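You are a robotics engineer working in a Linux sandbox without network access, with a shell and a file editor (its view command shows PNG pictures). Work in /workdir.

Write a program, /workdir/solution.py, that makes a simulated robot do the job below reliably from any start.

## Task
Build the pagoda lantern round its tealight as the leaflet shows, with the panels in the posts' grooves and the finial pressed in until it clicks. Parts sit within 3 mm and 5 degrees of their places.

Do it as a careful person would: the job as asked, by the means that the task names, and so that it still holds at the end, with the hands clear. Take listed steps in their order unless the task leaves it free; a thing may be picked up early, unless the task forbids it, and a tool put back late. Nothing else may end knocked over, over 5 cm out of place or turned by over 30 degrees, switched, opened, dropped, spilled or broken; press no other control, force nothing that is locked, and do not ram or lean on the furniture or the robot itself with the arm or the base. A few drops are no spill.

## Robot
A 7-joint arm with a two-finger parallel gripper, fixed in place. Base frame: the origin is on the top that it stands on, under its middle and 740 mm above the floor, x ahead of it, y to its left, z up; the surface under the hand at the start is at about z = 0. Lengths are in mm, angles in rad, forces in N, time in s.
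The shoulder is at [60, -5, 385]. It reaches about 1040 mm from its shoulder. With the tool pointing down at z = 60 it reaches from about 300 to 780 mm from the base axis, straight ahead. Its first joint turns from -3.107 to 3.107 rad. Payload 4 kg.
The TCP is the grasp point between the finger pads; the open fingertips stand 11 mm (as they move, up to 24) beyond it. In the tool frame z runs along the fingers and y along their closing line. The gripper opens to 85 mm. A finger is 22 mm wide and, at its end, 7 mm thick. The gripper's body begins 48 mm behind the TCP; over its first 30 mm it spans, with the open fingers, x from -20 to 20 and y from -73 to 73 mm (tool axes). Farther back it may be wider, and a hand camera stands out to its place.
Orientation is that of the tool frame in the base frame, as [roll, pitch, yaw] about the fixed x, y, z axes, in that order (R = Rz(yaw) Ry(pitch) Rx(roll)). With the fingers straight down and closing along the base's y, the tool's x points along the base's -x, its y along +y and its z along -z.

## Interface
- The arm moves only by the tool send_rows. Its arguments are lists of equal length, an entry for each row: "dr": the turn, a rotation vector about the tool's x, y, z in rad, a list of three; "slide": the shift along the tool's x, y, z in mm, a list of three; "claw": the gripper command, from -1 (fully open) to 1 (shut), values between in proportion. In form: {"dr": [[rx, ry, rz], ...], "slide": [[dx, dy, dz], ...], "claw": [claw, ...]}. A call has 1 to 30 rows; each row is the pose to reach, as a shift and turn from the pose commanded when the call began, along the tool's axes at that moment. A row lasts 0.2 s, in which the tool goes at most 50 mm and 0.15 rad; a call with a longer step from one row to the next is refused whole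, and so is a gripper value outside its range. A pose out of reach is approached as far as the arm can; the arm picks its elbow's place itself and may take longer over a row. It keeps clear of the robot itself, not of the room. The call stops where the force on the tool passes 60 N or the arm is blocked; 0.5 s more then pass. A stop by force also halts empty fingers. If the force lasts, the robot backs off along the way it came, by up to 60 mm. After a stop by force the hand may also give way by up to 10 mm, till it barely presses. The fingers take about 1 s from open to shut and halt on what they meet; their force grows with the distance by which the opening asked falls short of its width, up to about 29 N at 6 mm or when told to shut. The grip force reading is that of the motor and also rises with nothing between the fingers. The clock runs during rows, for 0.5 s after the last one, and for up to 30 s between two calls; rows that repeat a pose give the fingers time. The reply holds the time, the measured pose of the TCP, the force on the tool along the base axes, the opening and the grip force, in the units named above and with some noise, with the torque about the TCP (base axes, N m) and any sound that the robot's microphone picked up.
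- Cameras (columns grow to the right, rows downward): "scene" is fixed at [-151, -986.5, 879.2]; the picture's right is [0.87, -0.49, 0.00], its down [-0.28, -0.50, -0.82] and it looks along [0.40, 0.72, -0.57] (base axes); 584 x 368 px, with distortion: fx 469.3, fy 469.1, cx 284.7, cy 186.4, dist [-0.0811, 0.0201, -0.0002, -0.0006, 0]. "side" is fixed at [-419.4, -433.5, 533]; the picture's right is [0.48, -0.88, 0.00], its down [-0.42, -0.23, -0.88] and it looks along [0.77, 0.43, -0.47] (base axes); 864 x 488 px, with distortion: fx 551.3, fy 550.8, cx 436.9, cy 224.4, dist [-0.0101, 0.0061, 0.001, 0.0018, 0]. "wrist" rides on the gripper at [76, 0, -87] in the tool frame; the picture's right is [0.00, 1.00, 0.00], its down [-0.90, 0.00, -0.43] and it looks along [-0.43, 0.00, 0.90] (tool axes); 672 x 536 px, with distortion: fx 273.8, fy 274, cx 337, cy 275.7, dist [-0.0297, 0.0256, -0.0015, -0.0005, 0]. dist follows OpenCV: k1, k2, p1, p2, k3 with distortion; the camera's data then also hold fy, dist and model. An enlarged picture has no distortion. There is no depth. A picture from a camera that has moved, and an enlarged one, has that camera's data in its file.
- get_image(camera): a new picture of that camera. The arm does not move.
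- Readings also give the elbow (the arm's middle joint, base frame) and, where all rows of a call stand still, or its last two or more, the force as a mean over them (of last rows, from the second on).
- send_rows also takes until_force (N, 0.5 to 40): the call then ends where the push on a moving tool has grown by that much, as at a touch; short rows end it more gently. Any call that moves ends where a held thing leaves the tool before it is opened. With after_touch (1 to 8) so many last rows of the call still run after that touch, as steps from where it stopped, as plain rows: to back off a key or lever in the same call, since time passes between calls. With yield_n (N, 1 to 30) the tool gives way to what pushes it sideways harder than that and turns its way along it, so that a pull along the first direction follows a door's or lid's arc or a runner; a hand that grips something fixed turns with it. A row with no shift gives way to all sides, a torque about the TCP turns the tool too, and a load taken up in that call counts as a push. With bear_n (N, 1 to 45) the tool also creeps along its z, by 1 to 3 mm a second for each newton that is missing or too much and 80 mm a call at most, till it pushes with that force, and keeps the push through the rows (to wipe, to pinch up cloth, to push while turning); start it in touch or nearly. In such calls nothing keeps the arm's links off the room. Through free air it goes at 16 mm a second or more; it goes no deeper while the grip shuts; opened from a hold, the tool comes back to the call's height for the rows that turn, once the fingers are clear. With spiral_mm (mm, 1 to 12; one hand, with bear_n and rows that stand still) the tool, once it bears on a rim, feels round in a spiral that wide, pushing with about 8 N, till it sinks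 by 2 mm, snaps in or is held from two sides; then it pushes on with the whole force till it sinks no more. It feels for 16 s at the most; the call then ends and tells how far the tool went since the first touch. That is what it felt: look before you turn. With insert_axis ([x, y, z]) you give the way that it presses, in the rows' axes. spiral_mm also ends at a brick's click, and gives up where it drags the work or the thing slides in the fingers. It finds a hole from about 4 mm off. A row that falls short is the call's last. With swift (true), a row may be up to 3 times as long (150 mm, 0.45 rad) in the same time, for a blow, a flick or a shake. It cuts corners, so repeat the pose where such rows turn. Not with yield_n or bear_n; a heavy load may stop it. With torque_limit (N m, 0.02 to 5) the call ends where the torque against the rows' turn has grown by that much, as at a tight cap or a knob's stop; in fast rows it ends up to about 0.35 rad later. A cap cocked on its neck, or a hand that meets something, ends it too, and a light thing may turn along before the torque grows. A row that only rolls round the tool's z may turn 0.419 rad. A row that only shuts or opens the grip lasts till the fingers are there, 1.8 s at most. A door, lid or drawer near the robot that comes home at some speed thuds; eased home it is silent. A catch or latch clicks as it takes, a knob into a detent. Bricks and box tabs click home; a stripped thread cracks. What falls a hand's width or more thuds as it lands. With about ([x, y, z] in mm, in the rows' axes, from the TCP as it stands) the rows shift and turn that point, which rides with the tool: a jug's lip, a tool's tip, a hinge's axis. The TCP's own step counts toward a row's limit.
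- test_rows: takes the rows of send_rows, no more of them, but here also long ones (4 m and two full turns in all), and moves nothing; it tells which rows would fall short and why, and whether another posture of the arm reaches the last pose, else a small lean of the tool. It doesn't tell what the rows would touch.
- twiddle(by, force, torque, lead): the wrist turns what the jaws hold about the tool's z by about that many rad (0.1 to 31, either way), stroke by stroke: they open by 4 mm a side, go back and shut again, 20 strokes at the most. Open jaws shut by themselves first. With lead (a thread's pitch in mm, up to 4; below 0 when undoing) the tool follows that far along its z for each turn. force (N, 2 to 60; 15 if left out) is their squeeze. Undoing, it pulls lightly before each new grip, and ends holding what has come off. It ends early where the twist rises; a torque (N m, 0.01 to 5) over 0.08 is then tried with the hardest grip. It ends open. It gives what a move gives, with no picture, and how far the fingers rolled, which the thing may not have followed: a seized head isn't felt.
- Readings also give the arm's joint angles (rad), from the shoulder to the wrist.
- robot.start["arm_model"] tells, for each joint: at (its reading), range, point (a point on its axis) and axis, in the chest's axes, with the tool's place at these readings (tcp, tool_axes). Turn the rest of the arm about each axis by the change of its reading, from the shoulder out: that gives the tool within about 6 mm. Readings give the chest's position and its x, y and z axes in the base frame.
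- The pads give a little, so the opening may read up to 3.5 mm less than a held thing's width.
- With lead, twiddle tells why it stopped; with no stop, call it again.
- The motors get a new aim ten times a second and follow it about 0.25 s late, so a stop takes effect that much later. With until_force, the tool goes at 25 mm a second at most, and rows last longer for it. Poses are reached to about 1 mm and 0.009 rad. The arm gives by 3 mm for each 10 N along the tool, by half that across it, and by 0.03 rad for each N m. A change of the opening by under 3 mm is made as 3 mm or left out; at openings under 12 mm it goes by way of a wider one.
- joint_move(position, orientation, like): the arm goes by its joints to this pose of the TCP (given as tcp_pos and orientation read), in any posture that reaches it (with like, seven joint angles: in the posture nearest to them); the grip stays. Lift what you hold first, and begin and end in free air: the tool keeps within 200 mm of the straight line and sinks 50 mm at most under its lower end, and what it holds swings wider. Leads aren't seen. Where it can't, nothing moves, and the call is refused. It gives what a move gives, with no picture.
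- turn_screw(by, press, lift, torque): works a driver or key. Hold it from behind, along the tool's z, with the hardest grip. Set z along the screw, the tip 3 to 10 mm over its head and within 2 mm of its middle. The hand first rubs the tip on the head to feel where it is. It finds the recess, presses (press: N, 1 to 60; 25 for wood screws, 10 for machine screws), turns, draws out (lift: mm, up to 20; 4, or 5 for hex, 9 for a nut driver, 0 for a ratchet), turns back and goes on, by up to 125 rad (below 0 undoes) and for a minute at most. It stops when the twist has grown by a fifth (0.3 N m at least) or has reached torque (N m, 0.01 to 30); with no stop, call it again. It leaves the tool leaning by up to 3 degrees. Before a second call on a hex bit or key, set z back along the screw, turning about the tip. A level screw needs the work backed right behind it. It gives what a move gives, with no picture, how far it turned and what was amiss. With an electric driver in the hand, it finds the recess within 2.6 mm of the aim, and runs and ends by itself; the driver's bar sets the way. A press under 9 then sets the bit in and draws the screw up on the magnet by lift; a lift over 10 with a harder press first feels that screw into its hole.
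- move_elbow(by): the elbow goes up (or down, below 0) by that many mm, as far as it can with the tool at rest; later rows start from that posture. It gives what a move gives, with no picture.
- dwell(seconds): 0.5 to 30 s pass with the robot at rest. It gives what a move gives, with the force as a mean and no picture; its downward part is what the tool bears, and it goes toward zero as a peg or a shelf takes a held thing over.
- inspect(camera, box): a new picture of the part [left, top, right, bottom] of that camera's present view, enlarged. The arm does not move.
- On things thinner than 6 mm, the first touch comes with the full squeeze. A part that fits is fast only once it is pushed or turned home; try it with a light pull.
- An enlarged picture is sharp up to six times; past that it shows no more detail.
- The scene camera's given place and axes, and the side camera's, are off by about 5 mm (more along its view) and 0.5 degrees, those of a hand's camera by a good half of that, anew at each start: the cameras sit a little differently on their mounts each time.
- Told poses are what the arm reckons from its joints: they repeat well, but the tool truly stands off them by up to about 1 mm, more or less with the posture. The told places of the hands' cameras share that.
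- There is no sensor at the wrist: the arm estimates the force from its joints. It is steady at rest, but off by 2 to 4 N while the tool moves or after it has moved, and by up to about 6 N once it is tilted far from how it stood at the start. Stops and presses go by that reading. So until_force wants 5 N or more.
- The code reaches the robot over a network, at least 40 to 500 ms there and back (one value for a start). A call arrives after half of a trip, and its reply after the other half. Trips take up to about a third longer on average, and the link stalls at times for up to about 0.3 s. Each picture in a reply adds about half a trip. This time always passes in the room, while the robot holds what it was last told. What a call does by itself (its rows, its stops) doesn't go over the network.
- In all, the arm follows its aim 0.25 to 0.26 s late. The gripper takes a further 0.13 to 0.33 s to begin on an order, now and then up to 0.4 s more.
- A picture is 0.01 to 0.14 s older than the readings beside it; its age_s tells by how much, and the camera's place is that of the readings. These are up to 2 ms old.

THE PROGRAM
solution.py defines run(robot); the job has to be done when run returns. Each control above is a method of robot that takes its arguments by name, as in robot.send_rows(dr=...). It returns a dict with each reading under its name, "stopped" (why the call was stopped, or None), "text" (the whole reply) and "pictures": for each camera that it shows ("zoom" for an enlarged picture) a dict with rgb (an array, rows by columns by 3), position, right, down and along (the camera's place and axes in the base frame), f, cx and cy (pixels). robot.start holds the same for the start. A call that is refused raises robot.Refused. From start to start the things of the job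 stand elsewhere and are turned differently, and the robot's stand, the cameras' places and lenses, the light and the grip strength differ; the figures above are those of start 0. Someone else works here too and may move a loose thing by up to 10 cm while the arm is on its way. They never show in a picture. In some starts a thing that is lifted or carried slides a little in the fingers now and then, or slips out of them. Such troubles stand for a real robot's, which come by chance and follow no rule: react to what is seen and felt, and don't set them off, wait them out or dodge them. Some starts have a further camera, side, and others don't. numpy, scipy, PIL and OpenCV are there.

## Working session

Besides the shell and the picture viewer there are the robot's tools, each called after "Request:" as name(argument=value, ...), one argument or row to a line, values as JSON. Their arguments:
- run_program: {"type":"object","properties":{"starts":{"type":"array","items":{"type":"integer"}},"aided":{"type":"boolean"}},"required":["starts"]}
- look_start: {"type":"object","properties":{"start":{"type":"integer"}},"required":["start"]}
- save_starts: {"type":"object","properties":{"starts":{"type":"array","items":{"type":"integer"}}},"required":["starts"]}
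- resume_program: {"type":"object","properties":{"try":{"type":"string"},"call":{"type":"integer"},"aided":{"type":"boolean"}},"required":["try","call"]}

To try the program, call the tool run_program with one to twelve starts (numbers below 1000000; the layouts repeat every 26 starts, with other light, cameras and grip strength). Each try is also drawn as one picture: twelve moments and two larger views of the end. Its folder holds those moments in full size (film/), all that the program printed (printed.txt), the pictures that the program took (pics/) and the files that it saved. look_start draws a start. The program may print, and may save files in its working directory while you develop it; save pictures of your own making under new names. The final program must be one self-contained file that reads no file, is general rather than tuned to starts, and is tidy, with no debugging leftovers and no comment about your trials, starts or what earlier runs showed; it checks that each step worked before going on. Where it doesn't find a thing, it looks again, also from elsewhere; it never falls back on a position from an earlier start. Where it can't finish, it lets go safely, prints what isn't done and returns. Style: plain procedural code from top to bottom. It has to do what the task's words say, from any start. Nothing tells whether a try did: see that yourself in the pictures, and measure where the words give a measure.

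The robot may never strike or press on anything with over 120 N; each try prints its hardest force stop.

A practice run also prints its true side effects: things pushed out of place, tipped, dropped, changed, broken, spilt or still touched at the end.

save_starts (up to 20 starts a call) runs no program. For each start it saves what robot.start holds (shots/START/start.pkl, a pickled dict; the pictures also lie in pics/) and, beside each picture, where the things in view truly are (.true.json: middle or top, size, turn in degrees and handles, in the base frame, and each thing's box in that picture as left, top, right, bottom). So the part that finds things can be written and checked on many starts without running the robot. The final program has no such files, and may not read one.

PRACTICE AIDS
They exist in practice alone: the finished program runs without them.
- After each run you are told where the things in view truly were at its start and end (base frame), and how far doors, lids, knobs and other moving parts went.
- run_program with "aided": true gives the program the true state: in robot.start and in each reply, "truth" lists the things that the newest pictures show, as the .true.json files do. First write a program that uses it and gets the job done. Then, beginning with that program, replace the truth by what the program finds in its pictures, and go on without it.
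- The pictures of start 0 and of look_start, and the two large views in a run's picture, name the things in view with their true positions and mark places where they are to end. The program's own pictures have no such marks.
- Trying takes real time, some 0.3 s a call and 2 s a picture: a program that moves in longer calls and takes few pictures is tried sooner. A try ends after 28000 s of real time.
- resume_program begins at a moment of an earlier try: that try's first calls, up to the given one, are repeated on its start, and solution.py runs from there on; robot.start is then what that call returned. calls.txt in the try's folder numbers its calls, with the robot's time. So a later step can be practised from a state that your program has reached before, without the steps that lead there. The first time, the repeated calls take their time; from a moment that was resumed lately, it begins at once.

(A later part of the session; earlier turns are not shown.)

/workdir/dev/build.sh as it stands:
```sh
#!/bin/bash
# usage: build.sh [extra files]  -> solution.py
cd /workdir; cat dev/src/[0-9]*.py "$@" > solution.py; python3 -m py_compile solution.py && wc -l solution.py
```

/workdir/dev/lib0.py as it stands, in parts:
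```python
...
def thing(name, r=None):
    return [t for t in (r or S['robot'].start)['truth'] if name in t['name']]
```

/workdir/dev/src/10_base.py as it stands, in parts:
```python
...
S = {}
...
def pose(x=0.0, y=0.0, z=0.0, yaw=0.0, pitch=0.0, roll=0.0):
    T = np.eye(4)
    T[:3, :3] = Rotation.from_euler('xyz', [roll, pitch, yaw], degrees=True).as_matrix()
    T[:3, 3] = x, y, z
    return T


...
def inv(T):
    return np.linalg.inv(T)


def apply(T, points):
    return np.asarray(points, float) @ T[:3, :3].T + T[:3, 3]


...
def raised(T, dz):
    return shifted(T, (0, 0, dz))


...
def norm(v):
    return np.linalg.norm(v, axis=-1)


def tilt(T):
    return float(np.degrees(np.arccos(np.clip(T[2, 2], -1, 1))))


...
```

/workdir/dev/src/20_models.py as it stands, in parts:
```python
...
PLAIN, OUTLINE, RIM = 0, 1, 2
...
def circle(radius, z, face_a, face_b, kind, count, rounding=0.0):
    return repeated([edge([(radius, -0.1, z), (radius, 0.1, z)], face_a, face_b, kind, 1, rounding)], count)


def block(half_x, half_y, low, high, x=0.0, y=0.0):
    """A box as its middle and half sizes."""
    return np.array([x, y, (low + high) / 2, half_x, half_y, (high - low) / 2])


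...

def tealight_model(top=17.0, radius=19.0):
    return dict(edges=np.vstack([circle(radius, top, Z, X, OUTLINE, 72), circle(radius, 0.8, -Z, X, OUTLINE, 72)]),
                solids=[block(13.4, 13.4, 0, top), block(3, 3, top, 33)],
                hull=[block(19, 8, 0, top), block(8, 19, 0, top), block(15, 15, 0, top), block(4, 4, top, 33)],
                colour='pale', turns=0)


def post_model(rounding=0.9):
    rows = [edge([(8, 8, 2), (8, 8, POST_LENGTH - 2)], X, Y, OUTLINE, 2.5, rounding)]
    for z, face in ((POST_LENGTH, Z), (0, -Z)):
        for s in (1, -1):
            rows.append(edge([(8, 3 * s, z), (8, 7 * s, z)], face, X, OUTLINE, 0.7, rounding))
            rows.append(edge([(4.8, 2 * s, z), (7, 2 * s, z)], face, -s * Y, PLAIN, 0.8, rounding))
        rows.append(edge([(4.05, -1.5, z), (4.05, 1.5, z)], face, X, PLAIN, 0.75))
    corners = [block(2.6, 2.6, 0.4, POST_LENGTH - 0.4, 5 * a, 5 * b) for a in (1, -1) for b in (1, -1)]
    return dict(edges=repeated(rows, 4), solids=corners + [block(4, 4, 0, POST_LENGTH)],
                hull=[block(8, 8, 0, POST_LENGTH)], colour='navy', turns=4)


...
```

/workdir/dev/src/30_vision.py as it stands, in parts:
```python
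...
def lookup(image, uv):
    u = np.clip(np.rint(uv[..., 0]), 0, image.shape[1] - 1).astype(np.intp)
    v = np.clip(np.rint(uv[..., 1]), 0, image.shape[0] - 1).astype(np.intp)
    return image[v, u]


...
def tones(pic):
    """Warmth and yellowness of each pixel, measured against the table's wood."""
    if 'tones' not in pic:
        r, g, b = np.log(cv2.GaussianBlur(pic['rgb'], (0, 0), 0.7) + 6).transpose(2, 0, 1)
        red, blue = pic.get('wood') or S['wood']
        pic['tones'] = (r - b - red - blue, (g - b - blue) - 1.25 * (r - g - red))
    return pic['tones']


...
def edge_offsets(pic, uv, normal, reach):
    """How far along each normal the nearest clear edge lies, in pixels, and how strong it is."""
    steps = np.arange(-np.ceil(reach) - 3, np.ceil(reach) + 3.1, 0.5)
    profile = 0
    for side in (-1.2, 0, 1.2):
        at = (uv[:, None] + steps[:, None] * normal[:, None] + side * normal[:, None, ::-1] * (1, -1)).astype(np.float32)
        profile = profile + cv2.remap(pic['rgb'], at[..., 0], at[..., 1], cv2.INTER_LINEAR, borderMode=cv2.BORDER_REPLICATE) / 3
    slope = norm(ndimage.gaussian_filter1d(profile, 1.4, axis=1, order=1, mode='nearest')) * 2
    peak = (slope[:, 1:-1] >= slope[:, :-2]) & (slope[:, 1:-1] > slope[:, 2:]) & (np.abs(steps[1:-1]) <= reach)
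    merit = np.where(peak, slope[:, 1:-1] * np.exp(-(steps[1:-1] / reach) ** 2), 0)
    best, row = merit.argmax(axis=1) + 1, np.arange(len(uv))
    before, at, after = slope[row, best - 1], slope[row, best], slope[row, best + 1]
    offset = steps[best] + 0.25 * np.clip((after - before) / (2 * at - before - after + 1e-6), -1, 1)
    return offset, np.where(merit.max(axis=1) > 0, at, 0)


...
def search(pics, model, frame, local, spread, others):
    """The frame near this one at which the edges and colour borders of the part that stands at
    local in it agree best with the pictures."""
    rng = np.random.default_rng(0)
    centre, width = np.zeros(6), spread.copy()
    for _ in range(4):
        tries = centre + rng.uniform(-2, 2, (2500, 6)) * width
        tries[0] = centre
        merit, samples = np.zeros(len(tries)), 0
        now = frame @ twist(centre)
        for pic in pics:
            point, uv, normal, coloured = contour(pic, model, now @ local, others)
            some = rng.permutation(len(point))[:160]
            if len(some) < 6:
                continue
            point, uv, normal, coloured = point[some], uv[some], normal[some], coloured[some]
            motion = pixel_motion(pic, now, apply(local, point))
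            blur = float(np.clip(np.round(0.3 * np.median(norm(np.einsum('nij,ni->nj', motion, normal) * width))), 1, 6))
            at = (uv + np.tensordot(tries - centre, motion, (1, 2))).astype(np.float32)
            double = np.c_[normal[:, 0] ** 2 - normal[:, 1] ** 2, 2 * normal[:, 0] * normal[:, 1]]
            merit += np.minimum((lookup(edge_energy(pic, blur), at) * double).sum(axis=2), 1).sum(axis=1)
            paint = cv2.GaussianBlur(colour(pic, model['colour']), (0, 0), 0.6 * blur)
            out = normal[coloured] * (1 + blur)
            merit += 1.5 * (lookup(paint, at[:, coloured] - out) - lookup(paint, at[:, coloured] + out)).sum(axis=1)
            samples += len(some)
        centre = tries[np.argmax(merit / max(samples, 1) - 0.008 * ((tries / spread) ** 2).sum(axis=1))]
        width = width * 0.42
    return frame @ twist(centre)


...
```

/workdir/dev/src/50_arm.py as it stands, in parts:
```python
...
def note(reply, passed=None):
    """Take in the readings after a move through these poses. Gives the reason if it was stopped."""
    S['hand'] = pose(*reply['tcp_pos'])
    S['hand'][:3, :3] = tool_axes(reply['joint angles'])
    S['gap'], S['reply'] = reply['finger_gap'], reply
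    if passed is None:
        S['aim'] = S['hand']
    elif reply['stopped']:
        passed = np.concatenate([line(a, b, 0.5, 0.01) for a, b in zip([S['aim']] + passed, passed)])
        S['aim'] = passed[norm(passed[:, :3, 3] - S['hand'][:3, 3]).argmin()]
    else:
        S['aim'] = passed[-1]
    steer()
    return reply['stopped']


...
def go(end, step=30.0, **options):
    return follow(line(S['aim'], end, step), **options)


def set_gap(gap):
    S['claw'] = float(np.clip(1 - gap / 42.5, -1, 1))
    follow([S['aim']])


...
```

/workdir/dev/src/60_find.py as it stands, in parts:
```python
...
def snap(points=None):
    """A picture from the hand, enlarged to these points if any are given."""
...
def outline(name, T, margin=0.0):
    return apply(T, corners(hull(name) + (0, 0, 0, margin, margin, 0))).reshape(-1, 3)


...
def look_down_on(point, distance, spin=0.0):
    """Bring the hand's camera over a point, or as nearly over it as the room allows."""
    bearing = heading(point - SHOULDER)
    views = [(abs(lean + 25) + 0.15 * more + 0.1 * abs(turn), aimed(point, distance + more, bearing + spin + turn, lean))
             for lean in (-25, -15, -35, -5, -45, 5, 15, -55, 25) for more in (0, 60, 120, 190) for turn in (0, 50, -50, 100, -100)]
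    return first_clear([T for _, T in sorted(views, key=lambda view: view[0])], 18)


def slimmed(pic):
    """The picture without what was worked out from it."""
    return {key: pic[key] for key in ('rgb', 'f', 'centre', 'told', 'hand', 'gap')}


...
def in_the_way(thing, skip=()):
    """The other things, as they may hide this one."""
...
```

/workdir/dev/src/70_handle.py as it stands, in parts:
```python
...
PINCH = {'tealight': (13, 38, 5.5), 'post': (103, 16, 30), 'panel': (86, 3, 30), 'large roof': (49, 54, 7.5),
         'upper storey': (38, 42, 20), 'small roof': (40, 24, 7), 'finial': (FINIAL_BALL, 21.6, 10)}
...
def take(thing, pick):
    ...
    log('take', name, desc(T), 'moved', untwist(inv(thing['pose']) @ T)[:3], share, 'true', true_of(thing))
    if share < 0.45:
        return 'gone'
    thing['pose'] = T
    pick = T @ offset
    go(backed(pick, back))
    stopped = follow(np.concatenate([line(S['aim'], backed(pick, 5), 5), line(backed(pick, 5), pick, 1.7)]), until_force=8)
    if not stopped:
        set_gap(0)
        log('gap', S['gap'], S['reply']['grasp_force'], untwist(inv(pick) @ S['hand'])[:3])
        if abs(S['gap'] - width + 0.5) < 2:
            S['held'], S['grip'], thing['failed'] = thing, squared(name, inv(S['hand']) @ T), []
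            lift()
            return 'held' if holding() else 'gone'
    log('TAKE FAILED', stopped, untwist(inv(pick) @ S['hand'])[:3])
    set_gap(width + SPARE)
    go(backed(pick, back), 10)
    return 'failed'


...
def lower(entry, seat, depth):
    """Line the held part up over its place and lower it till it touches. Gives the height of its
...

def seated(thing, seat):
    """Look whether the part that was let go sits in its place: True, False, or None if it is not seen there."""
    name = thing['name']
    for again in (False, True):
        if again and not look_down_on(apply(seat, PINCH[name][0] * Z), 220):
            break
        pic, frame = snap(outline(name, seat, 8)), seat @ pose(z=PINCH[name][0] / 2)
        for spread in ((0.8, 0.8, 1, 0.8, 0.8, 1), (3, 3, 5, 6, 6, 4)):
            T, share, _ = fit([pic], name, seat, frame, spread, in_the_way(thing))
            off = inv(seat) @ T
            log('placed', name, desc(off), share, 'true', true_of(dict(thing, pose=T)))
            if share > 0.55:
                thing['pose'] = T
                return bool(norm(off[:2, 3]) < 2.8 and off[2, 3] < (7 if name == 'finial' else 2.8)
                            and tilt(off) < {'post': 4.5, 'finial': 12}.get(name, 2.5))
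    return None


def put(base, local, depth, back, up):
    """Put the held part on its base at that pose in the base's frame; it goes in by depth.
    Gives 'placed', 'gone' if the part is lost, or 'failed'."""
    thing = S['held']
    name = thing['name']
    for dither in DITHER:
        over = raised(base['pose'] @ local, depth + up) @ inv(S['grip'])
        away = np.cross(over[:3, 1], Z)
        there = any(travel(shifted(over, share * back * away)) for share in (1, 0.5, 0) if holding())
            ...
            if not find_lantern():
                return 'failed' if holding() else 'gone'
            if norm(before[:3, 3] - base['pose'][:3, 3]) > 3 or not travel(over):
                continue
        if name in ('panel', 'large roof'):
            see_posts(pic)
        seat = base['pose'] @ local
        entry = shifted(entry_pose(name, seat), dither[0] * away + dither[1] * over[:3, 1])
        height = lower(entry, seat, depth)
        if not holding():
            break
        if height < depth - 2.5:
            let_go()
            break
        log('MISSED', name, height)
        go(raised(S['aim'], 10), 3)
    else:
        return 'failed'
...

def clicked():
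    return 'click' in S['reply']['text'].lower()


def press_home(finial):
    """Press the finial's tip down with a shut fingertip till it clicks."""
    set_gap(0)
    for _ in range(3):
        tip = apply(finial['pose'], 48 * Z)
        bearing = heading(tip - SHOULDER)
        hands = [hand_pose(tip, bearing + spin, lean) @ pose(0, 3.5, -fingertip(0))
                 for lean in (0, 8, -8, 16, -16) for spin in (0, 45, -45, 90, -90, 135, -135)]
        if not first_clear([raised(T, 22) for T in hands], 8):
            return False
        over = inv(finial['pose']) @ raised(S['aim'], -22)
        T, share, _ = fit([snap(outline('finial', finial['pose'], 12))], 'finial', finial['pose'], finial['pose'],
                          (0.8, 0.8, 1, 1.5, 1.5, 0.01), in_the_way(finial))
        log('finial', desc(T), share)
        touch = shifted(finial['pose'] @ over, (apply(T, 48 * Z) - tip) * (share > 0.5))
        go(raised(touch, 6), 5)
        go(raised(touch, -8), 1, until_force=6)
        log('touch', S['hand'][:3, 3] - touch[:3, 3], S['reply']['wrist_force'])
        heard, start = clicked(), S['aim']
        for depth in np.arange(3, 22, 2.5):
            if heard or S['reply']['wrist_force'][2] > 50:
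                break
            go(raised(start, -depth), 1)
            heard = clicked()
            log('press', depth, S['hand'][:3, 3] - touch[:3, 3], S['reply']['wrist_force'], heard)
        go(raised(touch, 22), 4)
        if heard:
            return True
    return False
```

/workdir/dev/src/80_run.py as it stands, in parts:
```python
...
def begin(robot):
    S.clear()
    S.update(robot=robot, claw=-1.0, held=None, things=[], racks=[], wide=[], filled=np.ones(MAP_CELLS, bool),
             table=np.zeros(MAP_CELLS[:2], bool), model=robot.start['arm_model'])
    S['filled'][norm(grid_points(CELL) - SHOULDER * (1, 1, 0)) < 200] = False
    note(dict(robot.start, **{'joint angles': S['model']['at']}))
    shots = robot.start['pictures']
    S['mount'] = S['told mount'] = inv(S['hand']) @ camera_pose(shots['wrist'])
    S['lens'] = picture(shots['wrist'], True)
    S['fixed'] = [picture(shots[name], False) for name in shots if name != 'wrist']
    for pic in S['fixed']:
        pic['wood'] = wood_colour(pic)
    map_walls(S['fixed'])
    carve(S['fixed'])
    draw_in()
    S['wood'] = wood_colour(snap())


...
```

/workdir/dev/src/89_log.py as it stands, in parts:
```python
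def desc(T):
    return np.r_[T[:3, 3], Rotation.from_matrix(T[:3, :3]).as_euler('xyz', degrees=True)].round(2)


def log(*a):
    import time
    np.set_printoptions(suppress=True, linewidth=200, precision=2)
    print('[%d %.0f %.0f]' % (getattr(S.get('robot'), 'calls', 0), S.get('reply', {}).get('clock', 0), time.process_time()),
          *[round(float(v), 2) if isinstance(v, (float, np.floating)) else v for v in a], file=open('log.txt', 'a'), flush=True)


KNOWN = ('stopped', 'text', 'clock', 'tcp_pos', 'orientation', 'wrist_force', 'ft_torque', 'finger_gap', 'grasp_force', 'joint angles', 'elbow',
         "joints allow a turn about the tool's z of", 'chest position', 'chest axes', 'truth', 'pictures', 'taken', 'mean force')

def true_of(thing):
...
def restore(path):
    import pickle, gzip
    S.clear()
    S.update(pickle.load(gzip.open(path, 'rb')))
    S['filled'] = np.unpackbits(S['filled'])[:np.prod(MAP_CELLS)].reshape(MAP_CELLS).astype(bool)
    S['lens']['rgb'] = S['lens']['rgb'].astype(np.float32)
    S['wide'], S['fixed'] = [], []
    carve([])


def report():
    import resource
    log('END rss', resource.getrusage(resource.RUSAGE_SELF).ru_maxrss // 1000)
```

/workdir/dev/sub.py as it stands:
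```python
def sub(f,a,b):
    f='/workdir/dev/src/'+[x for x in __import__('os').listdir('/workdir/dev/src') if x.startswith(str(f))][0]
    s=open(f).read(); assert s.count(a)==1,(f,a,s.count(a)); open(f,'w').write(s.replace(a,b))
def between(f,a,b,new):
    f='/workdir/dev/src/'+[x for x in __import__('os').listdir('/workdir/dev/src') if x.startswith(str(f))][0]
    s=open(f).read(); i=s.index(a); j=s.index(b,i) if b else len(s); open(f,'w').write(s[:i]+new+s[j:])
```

View /workdir/out/a.png

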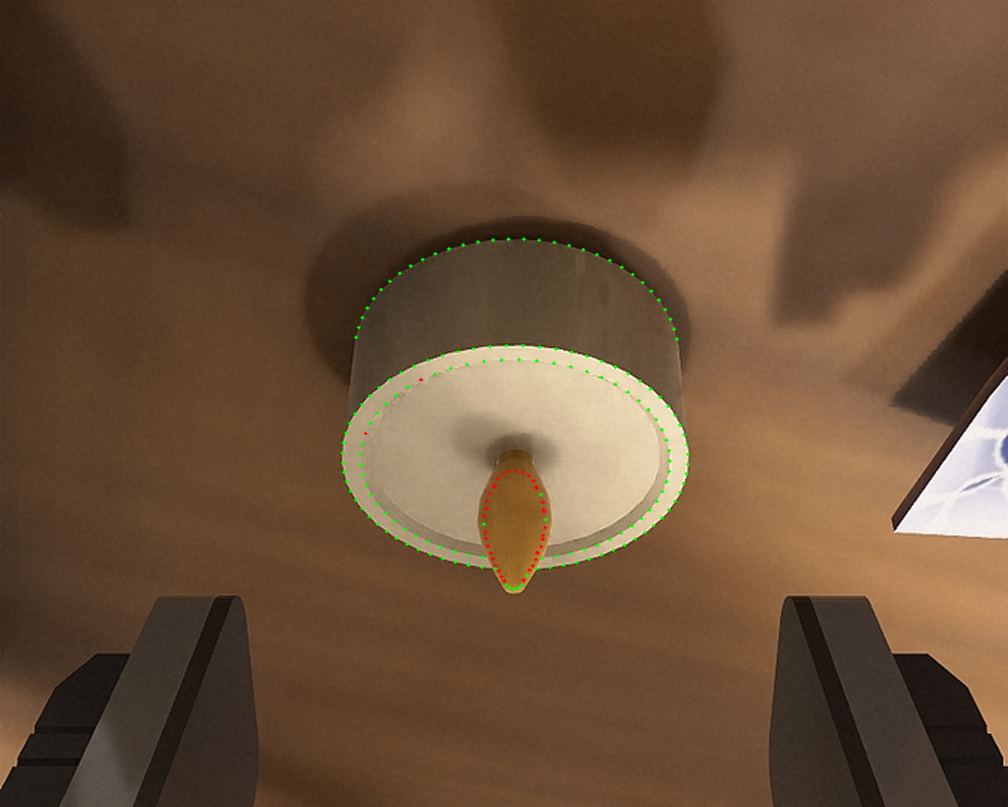

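```bash
cd /workdir; cat > /tmp/e.py <<'EOF'
exec(open('/workdir/dev/sub.py').read())
between(20,'def tealight_model','def post_model','''def tealight_model(top=17.0, radius=19.0):
    flame = [(22.5, 3.75), (24.5, 3.65), (26.5, 3.2), (28.5, 2.55), (30.5, 1.8), (32.3, 0.95)]
    return dict(edges=np.vstack([circle(radius, top, Z, X, OUTLINE, 72), circle(radius, 0.8, -Z, X, OUTLINE, 72),
                                 circle(17, top, Z, -X, PLAIN, 36)]),
                balls=np.array(flame), solids=[block(13.4, 13.4, 0, top - 1)],
                hull=[block(19, 8, 0, top), block(8, 19, 0, top), block(15, 15, 0, top), block(4, 4, top, 33)],
                colour='pale', turns=0)


''')
sub(30,"""merit += 1.5 * (lookup(paint, at[:, coloured] - out) - lookup(paint, at[:, coloured] + out)).sum(axis=1)""",
"""merit += 1.5 * np.maximum(lookup(paint, at[:, coloured] - out) - lookup(paint, at[:, coloured] + out), 0).sum(axis=1)""")
sub(30,"""    return offset, np.where(merit.max(axis=1) > 0, at, 0)""","""    shade = np.clip(130 / (profile.mean(axis=(1, 2)) + 10), 1, 1.8)
    return offset, np.where(merit.max(axis=1) > 0, at * shade, 0)""")
sub(30,"np.log(cv2.GaussianBlur(pic['rgb'], (0, 0), 0.7) + 6)","np.log(cv2.GaussianBlur(np.float32(pic['rgb']), (0, 0), 0.7) + 6)")
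sub(60,"""    return {key: pic[key] for key in ('rgb', 'f', 'centre', 'told', 'hand', 'gap')}""","""    return dict({key: pic[key] for key in ('f', 'centre', 'told', 'hand', 'gap')}, rgb=np.uint8(pic['rgb']))""")
sub(50,"""    S['gap'], S['reply'] = reply['finger_gap'], reply
""","""    S['gap'], S['reply'] = reply['finger_gap'], reply
    S['clicked'] |= any(sound in str(reply.get('heard')) for sound in ('snap', 'click'))
""")
sub(80,"claw=-1.0, held=None,","claw=-1.0, held=None, clicked=False,")
between(70,'def seated','def put(','''def seated(thing, seat):
    """Look whether the part that was let go sits in its place: True, False, or None if it is not seen there."""
    name = thing['name']
    for again in (False, True):
        if again and not look_down_on(apply(seat, PINCH[name][0] * Z), 220):
            break
        pic, frame = snap(outline(name, seat, 8)), seat @ pose(z=PINCH[name][0] / 2)
        T, share, _ = fit([pic], name, seat, frame, (0.8, 0.8, 1, 0.8, 0.8, 1), in_the_way(thing))
        if share < 0.7:
            other = fit([pic], name, seat, frame, (3, 3, 5, 6, 6, 4), in_the_way(thing))
            T, share = other[:2] if other[1] > share + 0.15 else (T, share)
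        off = inv(seat) @ T
        log('placed', name, desc(off), share, 'true', true_of(dict(thing, pose=T)))
        if share > 0.5:
            thing['pose'] = T
            return bool(norm(off[:2, 3]) < 2.8 and off[2, 3] < (7 if name == 'finial' else 2.8)
                        and tilt(off) < {'post': 4.5, 'finial': 12}.get(name, 2.5))
    return None


''')
between(70,'def clicked','def press_home','')
sub(70,"""    set_gap(0)
    for _ in range(3):
""","""    set_gap(0)
    for _ in range(3):
        if S['clicked']:
            break
""")
between(70,"        heard, start = clicked(), S['aim']",None,'''        start = S['aim']
        for depth in np.arange(3, 18, 2.0):
            if S['reply']['wrist_force'][2] > (25 if S['clicked'] else 48) or go(raised(start, -depth), 1):
                break
            log('press', depth, S['hand'][:3, 3] - touch[:3, 3], S['reply']['wrist_force'], S['clicked'])
        go(raised(touch, 22), 4)
    return S['clicked']
''')
sub(70,"        height = lower(entry, seat, depth)\n","        S['clicked'] = False\n        height = lower(entry, seat, depth)\n")
sub(89,"'taken', 'mean force')","'taken', 'mean force', 'stops so far')")
sub(89,"def report():","""plain_fit = fit


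def fit(pics, name, T, prior, spread, others=(), coarse=True):
    import pickle, sys
    found = plain_fit(pics, name, T, prior, spread, others, coarse)
    if 'robot' in S:
        frames = [sys._getframe(k).f_code.co_name for k in (1, 2, 3, 4)]
        record = dict(pic={k: pics[0][k] for k in ('f', 'centre', 'told', 'hand', 'gap')}, args=(name, T, prior, spread, others, coarse), found=found[:2],
                      frames=frames, mount=S['mount'], wood=S['wood'], calls=S['robot'].calls, true=true_of(dict(name=name, pose=found[0])))
        pickle.dump(record, open('fits.pkl', 'ab'))
    return found


def report():""")
sub(89,"    S['wide'], S['fixed'] = [], []\n","    S['wide'], S['fixed'] = [], []\n    S.setdefault('clicked', False)\n")
EOF
python3 /tmp/e.py; dev/build.sh; (while true; do free -m | sed -n 2p >> /tmp/free.log; sleep 20; done) >/dev/null 2>&1 &
sleep 1
```

```text
1718 solution.py
```

Request:
run_program(
  starts=[0,1,2,3,4,5],
  aided=true,
)

```text
start 0: the program ran to its end; ended at 448 s after 175 calls; force stops 0; side effects: none; picture: runs/019_start0/film.png
truly, at the start (base frame, mm): lantern plinth middle [427.0, 152.0, 12.0], turned -95.0 degrees; battery tealight middle [302.0, -365.0, 17.0], turned -46.0 degrees; grooved post middle [775.0, 287.0, 66.0], turned -135.0 degrees; fretwork panel middle [651.0, 390.0, 57.0], turned -135.0 degrees; grooved post middle [737.0, 249.0, 66.0], turned -135.0 degrees; fretwork panel middle [572.0, 310.0, 57.0], turned -135.0 degrees; grooved post middle [699.0, 211.0, 66.0], turned -135.0 degrees; fretwork panel middle [708.0, 333.0, 57.0], turned -135.0 degrees; grooved post middle [660.0, 173.0, 66.0], turned -135.0 degrees; fretwork panel middle [629.0, 254.0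, 57.0], turned -135.0 degrees; large roof middle [218.0, 61.0, 27.0], turned -138.0 degrees; upper storey middle [468.0, -255.0, 25.0], turned 151.0 degrees; small roof middle [89.0, -285.0, 23.0], turned -66.0 degrees; brass finial middle [533.0, -130.0, 10.0], turned 32.0 degrees
truly, at the end (base frame, mm): lantern plinth middle [427.0, 152.0, 12.0], turned -95.0 degrees; battery tealight middle [427.0, 153.0, 35.0], turned 15.0 degrees; grooved post middle [775.0, 287.0, 66.0], turned -135.0 degrees; fretwork panel middle [651.0, 390.0, 57.0], turned -135.0 degrees; grooved post middle [387.0, 200.0, 66.0], turned -5.0 degrees; fretwork panel middle [572.0, 310.0, 57.0], turned -135.0 degrees; grooved post middle [379.0, 113.0, 66.0], turned 85.0 degrees; fretwork panel middle [708.0, 333.0, 57.0], turned -135.0 degrees; grooved post middle [466.0, 104.0, 66.0], turned 85.0 degrees; fretwork panel middle [629.0, 254.0, 57.0], turned -135.0 degrees; large roof middle [218.0, 61.0, 27.0], turned -138.0 degrees; upper storey middle [468.0, -255.0, 25.0], turned 151.0 degrees; small roof middle [89.0, -285.0, 23.0], turned -66.0 degrees; brass finial middle [533.0, -130.0, 10.0], turned 32.0 degrees
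Not done: post not in place

start 1: the program ran to its end; ended at 542 s after 221 calls; force stops 0; side effects: none; picture: runs/019_start1/film.png
truly, at the start (base frame, mm): lantern plinth middle [183.0, 224.0, 12.0], turned -3.0 degrees; battery tealight middle [311.0, -95.0, 17.0], turned 92.0 degrees; grooved post middle [295.0, 551.0, 66.0], turned -90.0 degrees; fretwork panel middle [135.0, 536.0, 57.0], turned -90.0 degrees; grooved post middle [295.0, 497.0, 66.0], turned -90.0 degrees; fretwork panel middle [135.0, 424.0, 57.0], turned -90.0 degrees; grooved post middle [295.0, 443.0, 66.0], turned -90.0 degrees; fretwork panel middle [215.0, 536.0, 57.0], turned -90.0 degrees; grooved post middle [295.0, 389.0, 66.0], turned -90.0 degrees; fretwork panel middle [215.0, 424.0, 57.0], turned -90.0 degrees; large roof middle [345.0, -306.0, 27.0], turned -178.0 degrees; upper storey middle [241.0, -97.0, 25.0], turned -57.0 degrees; small roof middle [73.0, -261.0, 23.0], turned -121.0 degrees; brass finial middle [251.0, 25.0, 10.0], turned -128.0 degrees
truly, at the end (base frame, mm): lantern plinth middle [183.0, 224.0, 12.0], turned -3.0 degrees; battery tealight middle [182.0, 224.0, 35.0], turned 178.0 degrees; grooved post middle [224.0, 178.0, 66.0], turned 177.0 degrees; fretwork panel middle [186.0, 269.0, 73.0], turned 177.0 degrees; grooved post middle [141.0, 271.0, 66.0], turned 177.0 degrees; fretwork panel middle [135.0, 424.0, 57.0], turned -90.0 degrees; grooved post middle [229.0, 266.0, 66.0], turned 177.0 degrees; fretwork panel middle [181.0, 180.0, 73.0], turned -3.0 degrees; grooved post middle [136.0, 183.0, 66.0], turned 87.0 degrees; fretwork panel middle [227.0, 223.0, 73.0], turned -93.0 degrees; large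 roof middle [345.0, -306.0, 27.0], turned -178.0 degrees; upper storey middle [241.0, -97.0, 25.0], turned -57.0 degrees; small roof middle [73.0, -261.0, 23.0], turned -121.0 degrees; brass finial middle [251.0, 25.0, 10.0], turned -128.0 degrees
Not done: panel not in place

start 2: the program ran to its end; ended at 277 s after 123 calls; force stops 0; side effects: none; picture: runs/019_start2/film.png
truly, at the start (base frame, mm): lantern plinth middle [348.0, 153.0, 12.0], turned -79.0 degrees; battery tealight middle [165.0, -152.0, 17.0], turned 157.0 degrees; grooved post middle [704.0, 287.0, 66.0], turned -135.0 degrees; fretwork panel middle [581.0, 390.0, 57.0], turned -135.0 degrees; grooved post middle [666.0, 249.0, 66.0], turned -135.0 degrees; fretwork panel middle [501.0, 310.0, 57.0], turned -135.0 degrees; grooved post middle [628.0, 211.0, 66.0], turned -135.0 degrees; fretwork panel middle [637.0, 333.0, 57.0], turned -135.0 degrees; grooved post middle [590.0, 173.0, 66.0], turned -135.0 degrees; fretwork panel middle [558.0, 254.0, 57.0], turned -135.0 degrees; large roof middle [426.0, -51.0, 27.0], turned 50.0 degrees; upper storey middle [208.0, -428.0, 25.0], turned -38.0 degrees; small roof middle [4.0, -290.0, 23.0], turned -13.0 degrees; brass finial middle [178.0, -368.0, 10.0], turned 174.0 degrees; leaflet middle [784.0, 152.0, 133.0], turned -144.0 degrees
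truly, at the end (base frame, mm): lantern plinth middle [348.0, 153.0, 12.0], turned -79.0 degrees; battery tealight middle [348.0, 153.0, 35.0], turned -102.0 degrees; grooved post middle [704.0, 287.0, 66.0], turned -135.0 degrees; fretwork panel middle [581.0, 390.0, 57.0], turned -135.0 degrees; grooved post middle [666.0, 249.0, 66.0], turned -135.0 degrees; fretwork panel middle [501.0, 310.0, 57.0], turned -135.0 degrees; grooved post middle [628.0, 211.0, 66.0], turned -135.0 degrees; fretwork panel middle [637.0, 333.0, 57.0], turned -135.0 degrees; grooved post middle [590.0, 173.0, 66.0], turned -135.0 degrees; fretwork panel middle [558.0, 254.0, 57.0], turned -135.0 degrees; large roof middle [426.0, -51.0, 27.0], turned 50.0 degrees; upper storey middle [208.0, -428.0, 25.0], turned -38.0 degrees; small roof middle [4.0, -290.0, 23.0], turned -13.0 degrees; brass finial middle [178.0, -368.0, 10.0], turned 174.0 degrees
Not done: post not in place

start 3: the program ran to its end; ended at 554 s after 215 calls; force stops 0; side effects: none; picture: runs/019_start3/film.png
truly, at the start (base frame, mm): lantern plinth middle [428.0, 20.0, 12.0], turned 180.0 degrees; battery tealight middle [133.0, -457.0, 17.0], turned -46.0 degrees; grooved post middle [704.0, 216.0, 66.0], turned -135.0 degrees; fretwork panel middle [581.0, 319.0, 57.0], turned -135.0 degrees; grooved post middle [666.0, 178.0, 66.0], turned -135.0 degrees; fretwork panel middle [501.0, 240.0, 57.0], turned -135.0 degrees; grooved post middle [628.0, 140.0, 66.0], turned -135.0 degrees; fretwork panel middle [637.0, 262.0, 57.0], turned -135.0 degrees; grooved post middle [590.0, 102.0, 66.0], turned -135.0 degrees; fretwork panel middle [558.0, 183.0, 57.0], turned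 -135.0 degrees; large roof middle [152.0, -187.0, 27.0], turned -131.0 degrees; upper storey middle [361.0, -139.0, 25.0], turned -124.0 degrees; small roof middle [37.0, -332.0, 23.0], turned -38.0 degrees; brass finial middle [206.0, -277.0, 10.0], turned 39.0 degrees; leaflet middle [760.0, -32.0, 133.0], turned -139.0 degrees
truly, at the end (base frame, mm): lantern plinth middle [428.0, 20.0, 12.0], turned 180.0 degrees; battery tealight middle [120.0, -449.0, 18.0], turned -169.0 degrees; grooved post middle [704.0, 216.0, 66.0], turned -135.0 degrees; fretwork panel middle [581.0, 319.0, 57.0], turned -135.0 degrees; grooved post middle [666.0, 178.0, 66.0], turned -135.0 degrees; fretwork panel middle [501.0, 240.0, 57.0], turned -135.0 degrees; grooved post middle [628.0, 140.0, 66.0], turned -135.0 degrees; fretwork panel middle [637.0, 262.0, 57.0], turned -135.0 degrees; grooved post middle [590.0, 102.0, 66.0], turned -135.0 degrees; fretwork panel middle [558.0, 183.0, 57.0], turned -135.0 degrees; large roof middle [152.0, -187.0, 27.0], turned -131.0 degrees; upper storey middle [361.0, -139.0, 25.0], turned -124.0 degrees; small roof middle [37.0, -332.0, 23.0], turned -38.0 degrees; brass finial middle [206.0, -277.0, 10.0], turned 39.0 degrees
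Not done: tealight not in place

start 4: the program ran to its end; ended at 376 s after 157 calls; force stops 7, the hardest at 84 N; side effects: none; picture: runs/019_start4/film.png
truly, at the start (base frame, mm): lantern plinth middle [327.0, 166.0, 12.0], turned -65.0 degrees; battery tealight middle [521.0, 95.0, 17.0], turned -8.0 degrees; grooved post middle [345.0, 651.0, 66.0], turned -90.0 degrees; fretwork panel middle [185.0, 636.0, 57.0], turned -90.0 degrees; grooved post middle [345.0, 597.0, 66.0], turned -90.0 degrees; fretwork panel middle [185.0, 524.0, 57.0], turned -90.0 degrees; grooved post middle [345.0, 543.0, 66.0], turned -90.0 degrees; fretwork panel middle [265.0, 636.0, 57.0], turned -90.0 degrees; grooved post middle [345.0, 489.0, 66.0], turned -90.0 degrees; fretwork panel middle [265.0, 524.0, 57.0], turned -90.0 degrees; large roof middle [223.0, -38.0, 27.0], turned -97.0 degrees; upper storey middle [378.0, -273.0, 25.0], turned 156.0 degrees; small roof middle [172.0, -236.0, 23.0], turned -105.0 degrees; brass finial middle [410.0, -165.0, 10.0], turned -43.0 degrees; leaflet middle [486.0, 591.0, 133.0], turned -89.0 degrees
truly, at the end (base frame, mm): lantern plinth middle [327.0, 166.0, 12.0], turned -65.0 degrees; battery tealight middle [521.0, 95.0, 17.0], turned -8.0 degrees; grooved post middle [345.0, 651.0, 66.0], turned -90.0 degrees; fretwork panel middle [185.0, 636.0, 57.0], turned -90.0 degrees; grooved post middle [345.0, 597.0, 66.0], turned -90.0 degrees; fretwork panel middle [185.0, 524.0, 57.0], turned -90.0 degrees; grooved post middle [345.0, 543.0, 66.0], turned -90.0 degrees; fretwork panel middle [265.0, 636.0, 57.0], turned -90.0 degrees; grooved post middle [345.0, 489.0, 66.0], turned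 -90.0 degrees; fretwork panel middle [265.0, 524.0, 57.0], turned -90.0 degrees; large roof middle [223.0, -38.0, 27.0], turned -97.0 degrees; upper storey middle [378.0, -273.0, 25.0], turned 156.0 degrees; small roof middle [172.0, -236.0, 23.0], turned -105.0 degrees; brass finial middle [410.0, -165.0, 10.0], turned -43.0 degrees
Not done: tealight not in place

start 5: the program ran to its end; ended at 780 s after 266 calls; force stops 0; side effects: none; picture: runs/019_start5/film.png
truly, at the start (base frame, mm): lantern plinth middle [396.0, 25.0, 12.0], turned 116.0 degrees; battery tealight middle [180.0, 53.0, 17.0], turned -168.0 degrees; grooved post middle [570.0, -351.0, 66.0], turned 135.0 degrees; fretwork panel middle [672.0, -227.0, 57.0], turned 135.0 degrees; grooved post middle [532.0, -313.0, 66.0], turned 135.0 degrees; fretwork panel middle [593.0, -148.0, 57.0], turned 135.0 degrees; grooved post middle [494.0, -274.0, 66.0], turned 135.0 degrees; fretwork panel middle [616.0, -284.0, 57.0], turned 135.0 degrees; grooved post middle [455.0, -236.0, 66.0], turned 135.0 degrees; fretwork panel middle [537.0, -204.0, 57.0], turned 135.0 degrees; large roof middle [231.0, 231.0, 27.0], turned 127.0 degrees; small roof middle [23.0, 331.0, 23.0], turned -25.0 degrees; brass finial middle [280.0, 102.0, 10.0], turned 128.0 degrees
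truly, at the end (base frame, mm): lantern plinth middle [396.0, 25.0, 12.0], turned 116.0 degrees; battery tealight middle [395.0, 25.0, 35.0], turned 172.0 degrees; grooved post middle [375.0, -34.0, 66.0], turned 26.0 degrees; fretwork panel middle [415.0, -15.0, 73.0], turned 26.0 degrees; grooved post middle [337.0, 45.0, 66.0], turned -155.0 degrees; fretwork panel middle [377.0, 65.0, 73.0], turned -154.0 degrees; grooved post middle [417.0, 83.0, 66.0], turned 115.0 degrees; fretwork panel middle [356.0, 5.0, 73.0], turned -64.0 degrees; grooved post middle [455.0, 4.0, 66.0], turned -154.0 degrees; fretwork panel middle [436.0, 43.0, 73.0], turned 116.0 degrees; large roof middle [396.0, 25.0, 144.0], turned 116.0 degrees; upper storey middle [29.0, -158.0, 25.0], turned -114.0 degrees; small roof middle [23.0, 331.0, 23.0], turned -25.0 degrees; brass finial middle [280.0, 102.0, 10.0], turned 128.0 degrees
Not done: upper storey not in place
```

```bash
cd /workdir; sort -k3 -n /tmp/free.log | tail -1; cat > dev/lg.sh <<'EOF'
#!/bin/bash
# usage: lg.sh run_start n [skip]  -> last n lines, plan lines collapsed
awk '{k=$4" "$5; if($4=="plan"){c++; last=$0; next} if(c){print last" (x"c")"; c=0} print} END{if(c)print last" (x"c")"}' /workdir/runs/$1/log.txt | sed 's/  */ /g; s/the commanded pose now.*got//' | tail -n $2 | head -n $(( $2 - ${3:-0} )) | cut -c1-${W:-190}
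EOF
chmod +x dev/lg.sh; for s in 0 1 2; do echo == $s; dev/lg.sh 019_start$s 14; done; echo == 2; grep "examine post" runs/019_start2/log.txt | cut -c1-150;  echo == 0; grep "examine post" runs/019_start0/log.txt | cut -c1-150
```

```text
Mem:            3984        2377        1330          13         500        1607
== 0
[147 358 33] base plinth [426.1 152.3 -0.34 0.09 -0.02 84.65] [-0.01 -0.2 -0.09] 0.96
[149 363 33] lined up [-0.78 0.46] [ 0.02 0.03 -0.06]
[150 367 33] lowered [-0.27 0.28 0.65] [ 0.1 -0.01 -0.17] True [-0.6, -0.4, 0.8]
[153 372 33] placed post [-0.21 -0.41 -0.06 0.55 -0.07 0.07] 0.88 true ([379.0, 113.0, 66.0], 85.0, 0, [8.0, 124.0])
[153 372 34] plan post cost 21.05 pick [ 21. 718. 122. -29. -13. 115.] place [ 31. 379. 122. 26. -19. -126.] (x2)
[157 382 34] take post [737.31 247.58 7.5 -0.05 0.1 44.8 ] moved [ 0.16 -1.3 -0.46] 0.9 true ([737.0, 249.0, 66.0], -135.0, 0, [8.0, 124.0])
[160 390 34] gap 16.0 28.9 [-0.31 -0.25 -0.34]
[164 404 34] held post [0.03 0.05 0.38] [ 0.23 1. -0.1 ] 0.87
[164 404 34] base plinth [426.19 152.26 0.11 0.04 -0.01 84.68] [-0.03 -0.1 0.46] 0.96
[166 408 34] lined up [ 0.04 -0.31] [ 0.14 0.05 -0.14]
[167 413 34] lowered [ 0.2 -0.45 0.04] [0.06 0.02 0. ] True [1.6, -1.6, 1.7]
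[170 418 34] placed post [ 0.16 -1.73 -0.3 -0.03 0. 0.21] 0.93 true ([387.0, 200.0, 66.0], -5.0, 0, [8.0, 124.0])
[174 430 48] plan post no grasp (x132)
[175 448 48] END rss 441
== 1
[196 461 36] plan panel cost 26.03 pick [ 74. 555. 107. 5. -15. -164.] place [ 55. 219. 123. 14. 9. -59.] (x2)
[199 468 36] take panel [216.02 535.53 7.93 -0.15 0.51 89.97] moved [-0.64 0.36 0.06] 0.98 true ([215.0, 536.0, 57.0], -90.0, 0, [8.0, 106.0])
[202 474 36] gap 2.9 32.9 [-0.2 0.9 -0.07]
[205 483 36] held panel [-0.25 0.1 0.32] [-0.09 -0.36 0.12] 1.0
[205 483 36] base plinth [183.24 224.24 0.31 -0.07 -0.04 -3.18] [-0.22 0.24 -0.32] 0.97
[205 483 36] post top [ 43.25 -44.2 122.78] 0.66
[205 483 36] post top [-43.7 -44.35 125.13] 0.97
[205 483 37] post top [-45.1 44.41 123.37] 0.98
[205 483 37] post top [ 43.94 44.34 123.78] 0.96
[207 487 37] lined up [ 0.15 -0.01] [ 0.09 -0.37 -0.13]
[209 495 37] lowered [-0.25 0.26 0.08] [-0.02 0.13 -0.05] True [-0.8, 0.0, 1.5]
[212 499 37] placed panel [-0.04 0.07 0.39 -0.22 0.05 0.15] 0.79 true ([181.0, 180.0, 73.0], -3.0, 0, [24.0, 122.0])
[220 533 41] plan panel no grasp (x132)
[221 542 41] END rss 425
== 2
[114 264 28] NO ROUTE to pick [ 27. 438. 174. -8. 21. 30.]
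[114 264 28] plan post cost 58.97 pick [ 25. 702. 120. -43. -16. 110.] place [ 20. 271. 120. 45. -7. -99.] (x1)
[116 266 28] REPLY send_rows None {'out of reach, approached as far as the arm can': 'row 1 (row 1: joint 1 at its end (1 is at the shoulder); short by 11.0 mm and 0.07 rad)'}
[116 267 28] NO ROUTE to pick [ 27. 440. 174. -8. 21. 30.]
[116 267 28] plan post cost 63.91 pick [ 25. 702. 121. -38. -14. -70.] place [ 34. 385. 121. -37. 15. -112.] (x1)
[118 268 28] REPLY send_rows None {'out of reach, approached as far as the arm can': 'row 2 (row 2: joint 1 at its end (1 is at the shoulder); short by 9.0 mm and 0.07 rad)'}
[118 269 28] NO ROUTE to pick [ 27. 443. 174. -8. 20. 30.]
[118 269 28] plan post cost 67.12 pick [ 24. 704. 123. -22. -8. 110.] place [ 22. 278. 123. 4. 24. -11.] (x1)
[120 270 28] REPLY send_rows None {'out of reach, approached as far as the arm can': 'row 2 (row 2: joint 1 at its end (1 is at the shoulder); short by 9.0 mm and 0.052 rad)'}
[120 272 28] NO ROUTE to pick [ 27. 450. 174. -8. 19. 33.]
[120 272 28] plan post cost 83.97 pick [ 25. 702. 120. -43. -16. 110.] place [ 20. 271. 120. 45. -7. -99.] (x1)
[122 273 28] REPLY send_rows None {'out of reach, approached as far as the arm can': 'row 2 (row 2: joint 1 at its end (1 is at the shoulder); short by 12.0 mm and 0.07 rad)'}
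[122 274 28] NO ROUTE to pick [ 27. 451. 174. -8. 19. 33.]
[123 277 28] END rss 429
== 2
[64 144 16] examine post [705.  287.5   0. ] -> [704.48 287.     8.18   0.02  -0.01  44.9 ] 0.88
[65 144 16] examine post [667.5 250.    0. ] -> [666.5  248.31   7.83  -0.28   0.05  44.64] 0.82
[66 144 17] examine post [630. 210.   0.] -> [628.72 210.99   7.83  -0.1   -0.53  45.64] 0.85
[71 160 18] examine post [-150.  -217.5    0. ] -> [-150.52 -217.29    8.     -0.02   -0.03    0.34] 0.0
[75 174 18] examine post [590.  172.5   0. ] -> [589.63 172.5    7.96  -0.05  -0.04  44.9 ] 0.8
== 0
[58 139 16] examine post [660.  172.5   0. ] -> [659.74 172.99   8.05   0.28  -0.16  43.8 ] 0.79
[59 139 17] examine post [780.  292.5   0. ] -> [776.39 287.63   7.81  -0.4   -0.84  43.16] 0.84
[63 156 17] examine post [ -45. -330.    0.] -> [ -44.   -329.85    8.      0.02    0.04   45.06] 0.16
[66 161 18] examine post [ -97.5 -222.5    0. ] -> [-101.69 -229.76    8.01    0.04   -0.38   44.8 ] 0.14
[70 175 18] examine post [697.5 210.    0. ] -> [698.06 210.58   7.96   0.01   0.04  44.79] 0.88
[71 175 19] examine post [737.5 247.5   0. ] -> [736.27 248.38   7.95  -0.13   0.2   45.26] 0.86
```

```bash
cd /workdir; echo == 3; dev/lg.sh 019_start3 200 | grep -A40 "take tealight" | head -48; echo == 4; dev/lg.sh 019_start4 200 | grep -A12 "examine finial" | tail -14; echo == 5; dev/lg.sh 019_start5 16
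```

```text
== 3
[88 225 27] take tealight [ 132.68 -457.21 -0.14 -0.07 -0.07 0. ] moved [-0.34 0.43 -0.18] 0.8 true ([133.0, -457.0, 17.0], -46.0, 0, [0.0, 33.0])
[91 233 27] gap 36.0 33.3 [ 0.07 0.06 -0.44]
[93 235 27] REPLY send_rows stopped in row 4: the held thing left the tool; the commanded pose is now the measured one {}
[93 237 27] LOST tealight [ 131.8 -455.7 154.1 -179.73 1.81 -89.85] true ([97.0, -454.0, 19.0], -169.0, 90, [-1.0, 39.0])
[97 242 28] examine tealight [ 120. -460. 0.] -> [ 120.43 -452.16 -0.06 -0. -0. 0. ] 0.25
[100 250 28] examine tealight [-185. -422.5 0. ] -> [-176.78 -423.29 0.02 0. 0.01 -0. ] 0.12
[101 250 29] examine tealight [-105. -430. 0.] -> [-106.75 -420.89 -0.02 -0. -0. 0. ] 0.16
[104 257 29] examine tealight [ 0. -502.5 0. ] -> [ -1.59 -494.09 0.04 0. -0. -0. ] 0.12
[107 262 30] examine tealight [-120. -412.5 0. ] -> [-114.75 -422.04 0.01 0.01 0. 0. ] 0.11
[110 268 31] examine tealight [ 120. -455. 0.] -> [ 120.45 -452.13 -0.22 0.01 0. 0. ] 0.23
[113 277 31] examine tealight [ 77.5 -572.5 0. ] -> [ 71.45 -579.97 -0.02 0. -0. -0. ] 0.07
[114 277 32] examine tealight [ -37.5 -472.5 0. ] -> [ -36.83 -478.28 -0.06 -0.01 0. -0. ] 0.13
[117 285 32] examine tealight [ 110. -332.5 0. ] -> [ 102.5 -327.85 -0.07 -0.01 -0.03 0. ] 0.2
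[120 293 33] examine tealight [ 57.5 -562.5 0. ] -> [ 59.42 -563.34 0.03 0.01 0.01 0. ] 0.06
[123 297 34] examine tealight [ 120. -460. 0.] -> [ 120.49 -452.35 -0.11 -0. 0. 0. ] 0.22
[126 302 34] examine tealight [-187.5 -420. 0. ] -> [-187.89 -418.66 -0.07 0.01 -0. -0. ] 0.12
[127 302 34] examine tealight [-107.5 -430. 0. ] -> [-106.57 -420.95 -0.02 0. -0. -0. ] 0.14
[128 302 35] examine tealight [-182.5 -360. 0. ] -> [-176.56 -351.23 0.09 0.02 -0.01 -0. ] 0.12
[129 302 35] examine tealight [-150. -387.5 0. ] -> [-141.47 -385.57 0.04 -0. 0.01 0. ] 0.1
[132 316 35] survey [ -50. 341. 380. -11. 19. -150.]
[135 325 35] survey [ 50. 340. 381. -11. 19. -150.]
[138 335 36] survey [ 75. 320. 380. -0. -22. -0.]
[140 340 36] survey [ 0. 321. 380. -0. -22. -0.]
[143 349 36] survey [-75. 360. 381. -0. -22. -0.]
[145 352 36] survey [-62. 540. 380. 0. -22. 0.]
[148 359 36] survey [-20. 541. 379. -0. -22. -0.]
[150 363 36] survey [ 20. 541. 380. -0. -22. -0.]
[153 370 36] survey [ 62. 541. 381. -0. -22. -0.]
[157 384 37] examine tealight [ 120. -462.5 0. ] -> [ 122.34 -462.51 -0.06 -0. -0.01 0. ] 0.23
[161 397 38] examine tealight [682.5 177.5 0. ] -> [677.54 184.71 0.12 -0.01 -0.01 0. ] 0.25
[162 397 38] examine tealight [722.5 220. 0. ] -> [714.63 220.94 -0.01 -0.01 -0.01 0. ] 0.29
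[163 397 39] examine tealight [642.5 135. 0. ] -> [636.84 131.45 0.07 0.02 0. 0. ] 0.34
[167 412 39] examine tealight [-17.5 340. 0. ] -> [-17.32 335.59 0.04 0.02 -0.02 -0. ] 0.12
[171 422 39] survey [ 50. 340. 379. 11. 19. 150.]
[174 430 39] survey [-50. 339. 379. 11. 19. 150.]
[177 440 39] survey [-75. 360. 380. 0. -22. 0.]
[179 446 40] survey [ -0. 320. 380. 0. -22. -0.]
[182 454 40] survey [ 75. 319. 380. -0. -22. -0.]
[184 458 40] survey [ 62. 540. 380. 0. -22. 0.]
[187 464 40] survey [ 20. 541. 380. 0. -22. 0.]
[189 469 40] survey [-20. 539. 379. 0. -22. 0.]
== 4
[92 248 25] examine finial [ 412.69 -185.42 -82.5 ] -> [ 409.38 -141.42 16.07 -179.99 74.95 92.06] 0.81
[95 253 27] examine holder [402.5 180. 0. ] -> [399.69 181.81 -0.01 -0. -0. 73.12] 0.17
[98 256 27] examine holder [422.5 137.5 0. ] -> [424.04 139.16 -0. 0. 0. 65.1 ] 0.08
[99 256 28] examine holder [412.5 160. 0. ] -> [416.63 155.15 0. 0. -0. 23.37] 0.15
[99 256 28] plan tealight cost 14.04 pick [ 12. 469. 33. -9. 13. 33.] place [ 32. 312. 50. 2. 16. -7.] (x1)
[102 264 28] take tealight [520.5 94.46 -0.05 -0.05 -0.07 0. ] moved [ 0.04 -0.36 -0.23] 0.8 true ([521.0, 95.0, 17.0], -8.0, 0, [0.0, 33.0])
[105 272 28] gap 35.2 39.9 [-0.06 -0.15 -0.28]
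[105 272 28] TAKE FAILED None [-0.06 -0.15 -0.28]
[107 276 28] plan tealight cost 14.28 pick [ 11. 469. 32. -13. 9. 56.] place [ 32. 312. 50. 2. 16. -7.] (x1)
[110 280 29] take tealight [520.36 94.23 -0.36 -0.04 -0.08 0. ] moved [-0.14 -0.24 -0.31] 0.38 true ([521.0, 95.0, 17.0], -8.0, 0, [0.0, 33.0])
[114 287 30] examine tealight [520. 95. 0.] -> [520.39 94.71 -0.46 0.03 -0.02 -0. ] 0.58
[114 287 30] plan tealight cost 14.0 pick [ 12. 469. 32. -9. 13. 33.] place [ 32. 312. 50. 2. 16. -7.] (x1)
[117 295 30] take tealight [520.05 94.1 -0.5 0.05 -0.05 -0. ] moved [-0.34 -0.61 -0.04] 0.42 true ([521.0, 95.0, 17.0], -8.0, 0, [0.0, 33.0])
== 5
[245 711 39] take large roof [230.93 230.65 -0.65 -0.12 0.04 37.38] moved [ 0.31 -0.34 -0.31] 0.93 true ([231.0, 231.0, 27.0], 127.0, 0, [0.0, 54.0])
[248 719 39] gap 53.9 35.9 [-0.33 -0.2 -0.17]
[251 727 40] held large roof [ 0.93 -0.02 0.45] [-0.09 -0.2 -0.11] 0.89
[251 727 40] base plinth [396.29 25.07 -1.04 -0.13 0.04 25.63] [ 0.41 0.19 -0.03] 0.75
[251 727 40] post top [-44.22 -44.1 124.39] 0.0
[251 727 40] post top [ 43.41 -44.9 123.52] 0.85
[251 727 40] post top [-44.06 44.24 124.56] 0.0
[251 727 40] post top [ 43.54 43.92 124.35] 0.85
[253 732 40] lined up [-0.21 -0.41] [ 0.16 -0.03 0.08]
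[254 737 40] lowered [-0.01 0.03 0.64] [ 0.16 0.17 -0.13] True [1.5, -0.7, -4.7]
[257 742 40] placed large roof [ 0.07 -0.43 0.38 0.02 -0.02 -0.07] 0.98 true ([396.0, 25.0, 144.0], 116.0, 0, [117.0, 171.0])
[257 742 40] plan upper storey no grasp (x1)
[261 754 41] examine holder [ -5. -175. 0.] -> [ -5.71 -175.39 0.01 0. 0. 73.19] 0.2
[262 754 41] examine holder [ 95. -142.5 0. ] -> [ 101.06 -147.41 0. 0. 0. -0.1 ] 0.25
[265 768 50] plan upper storey no grasp (x131)
[266 779 50] END rss 444
```

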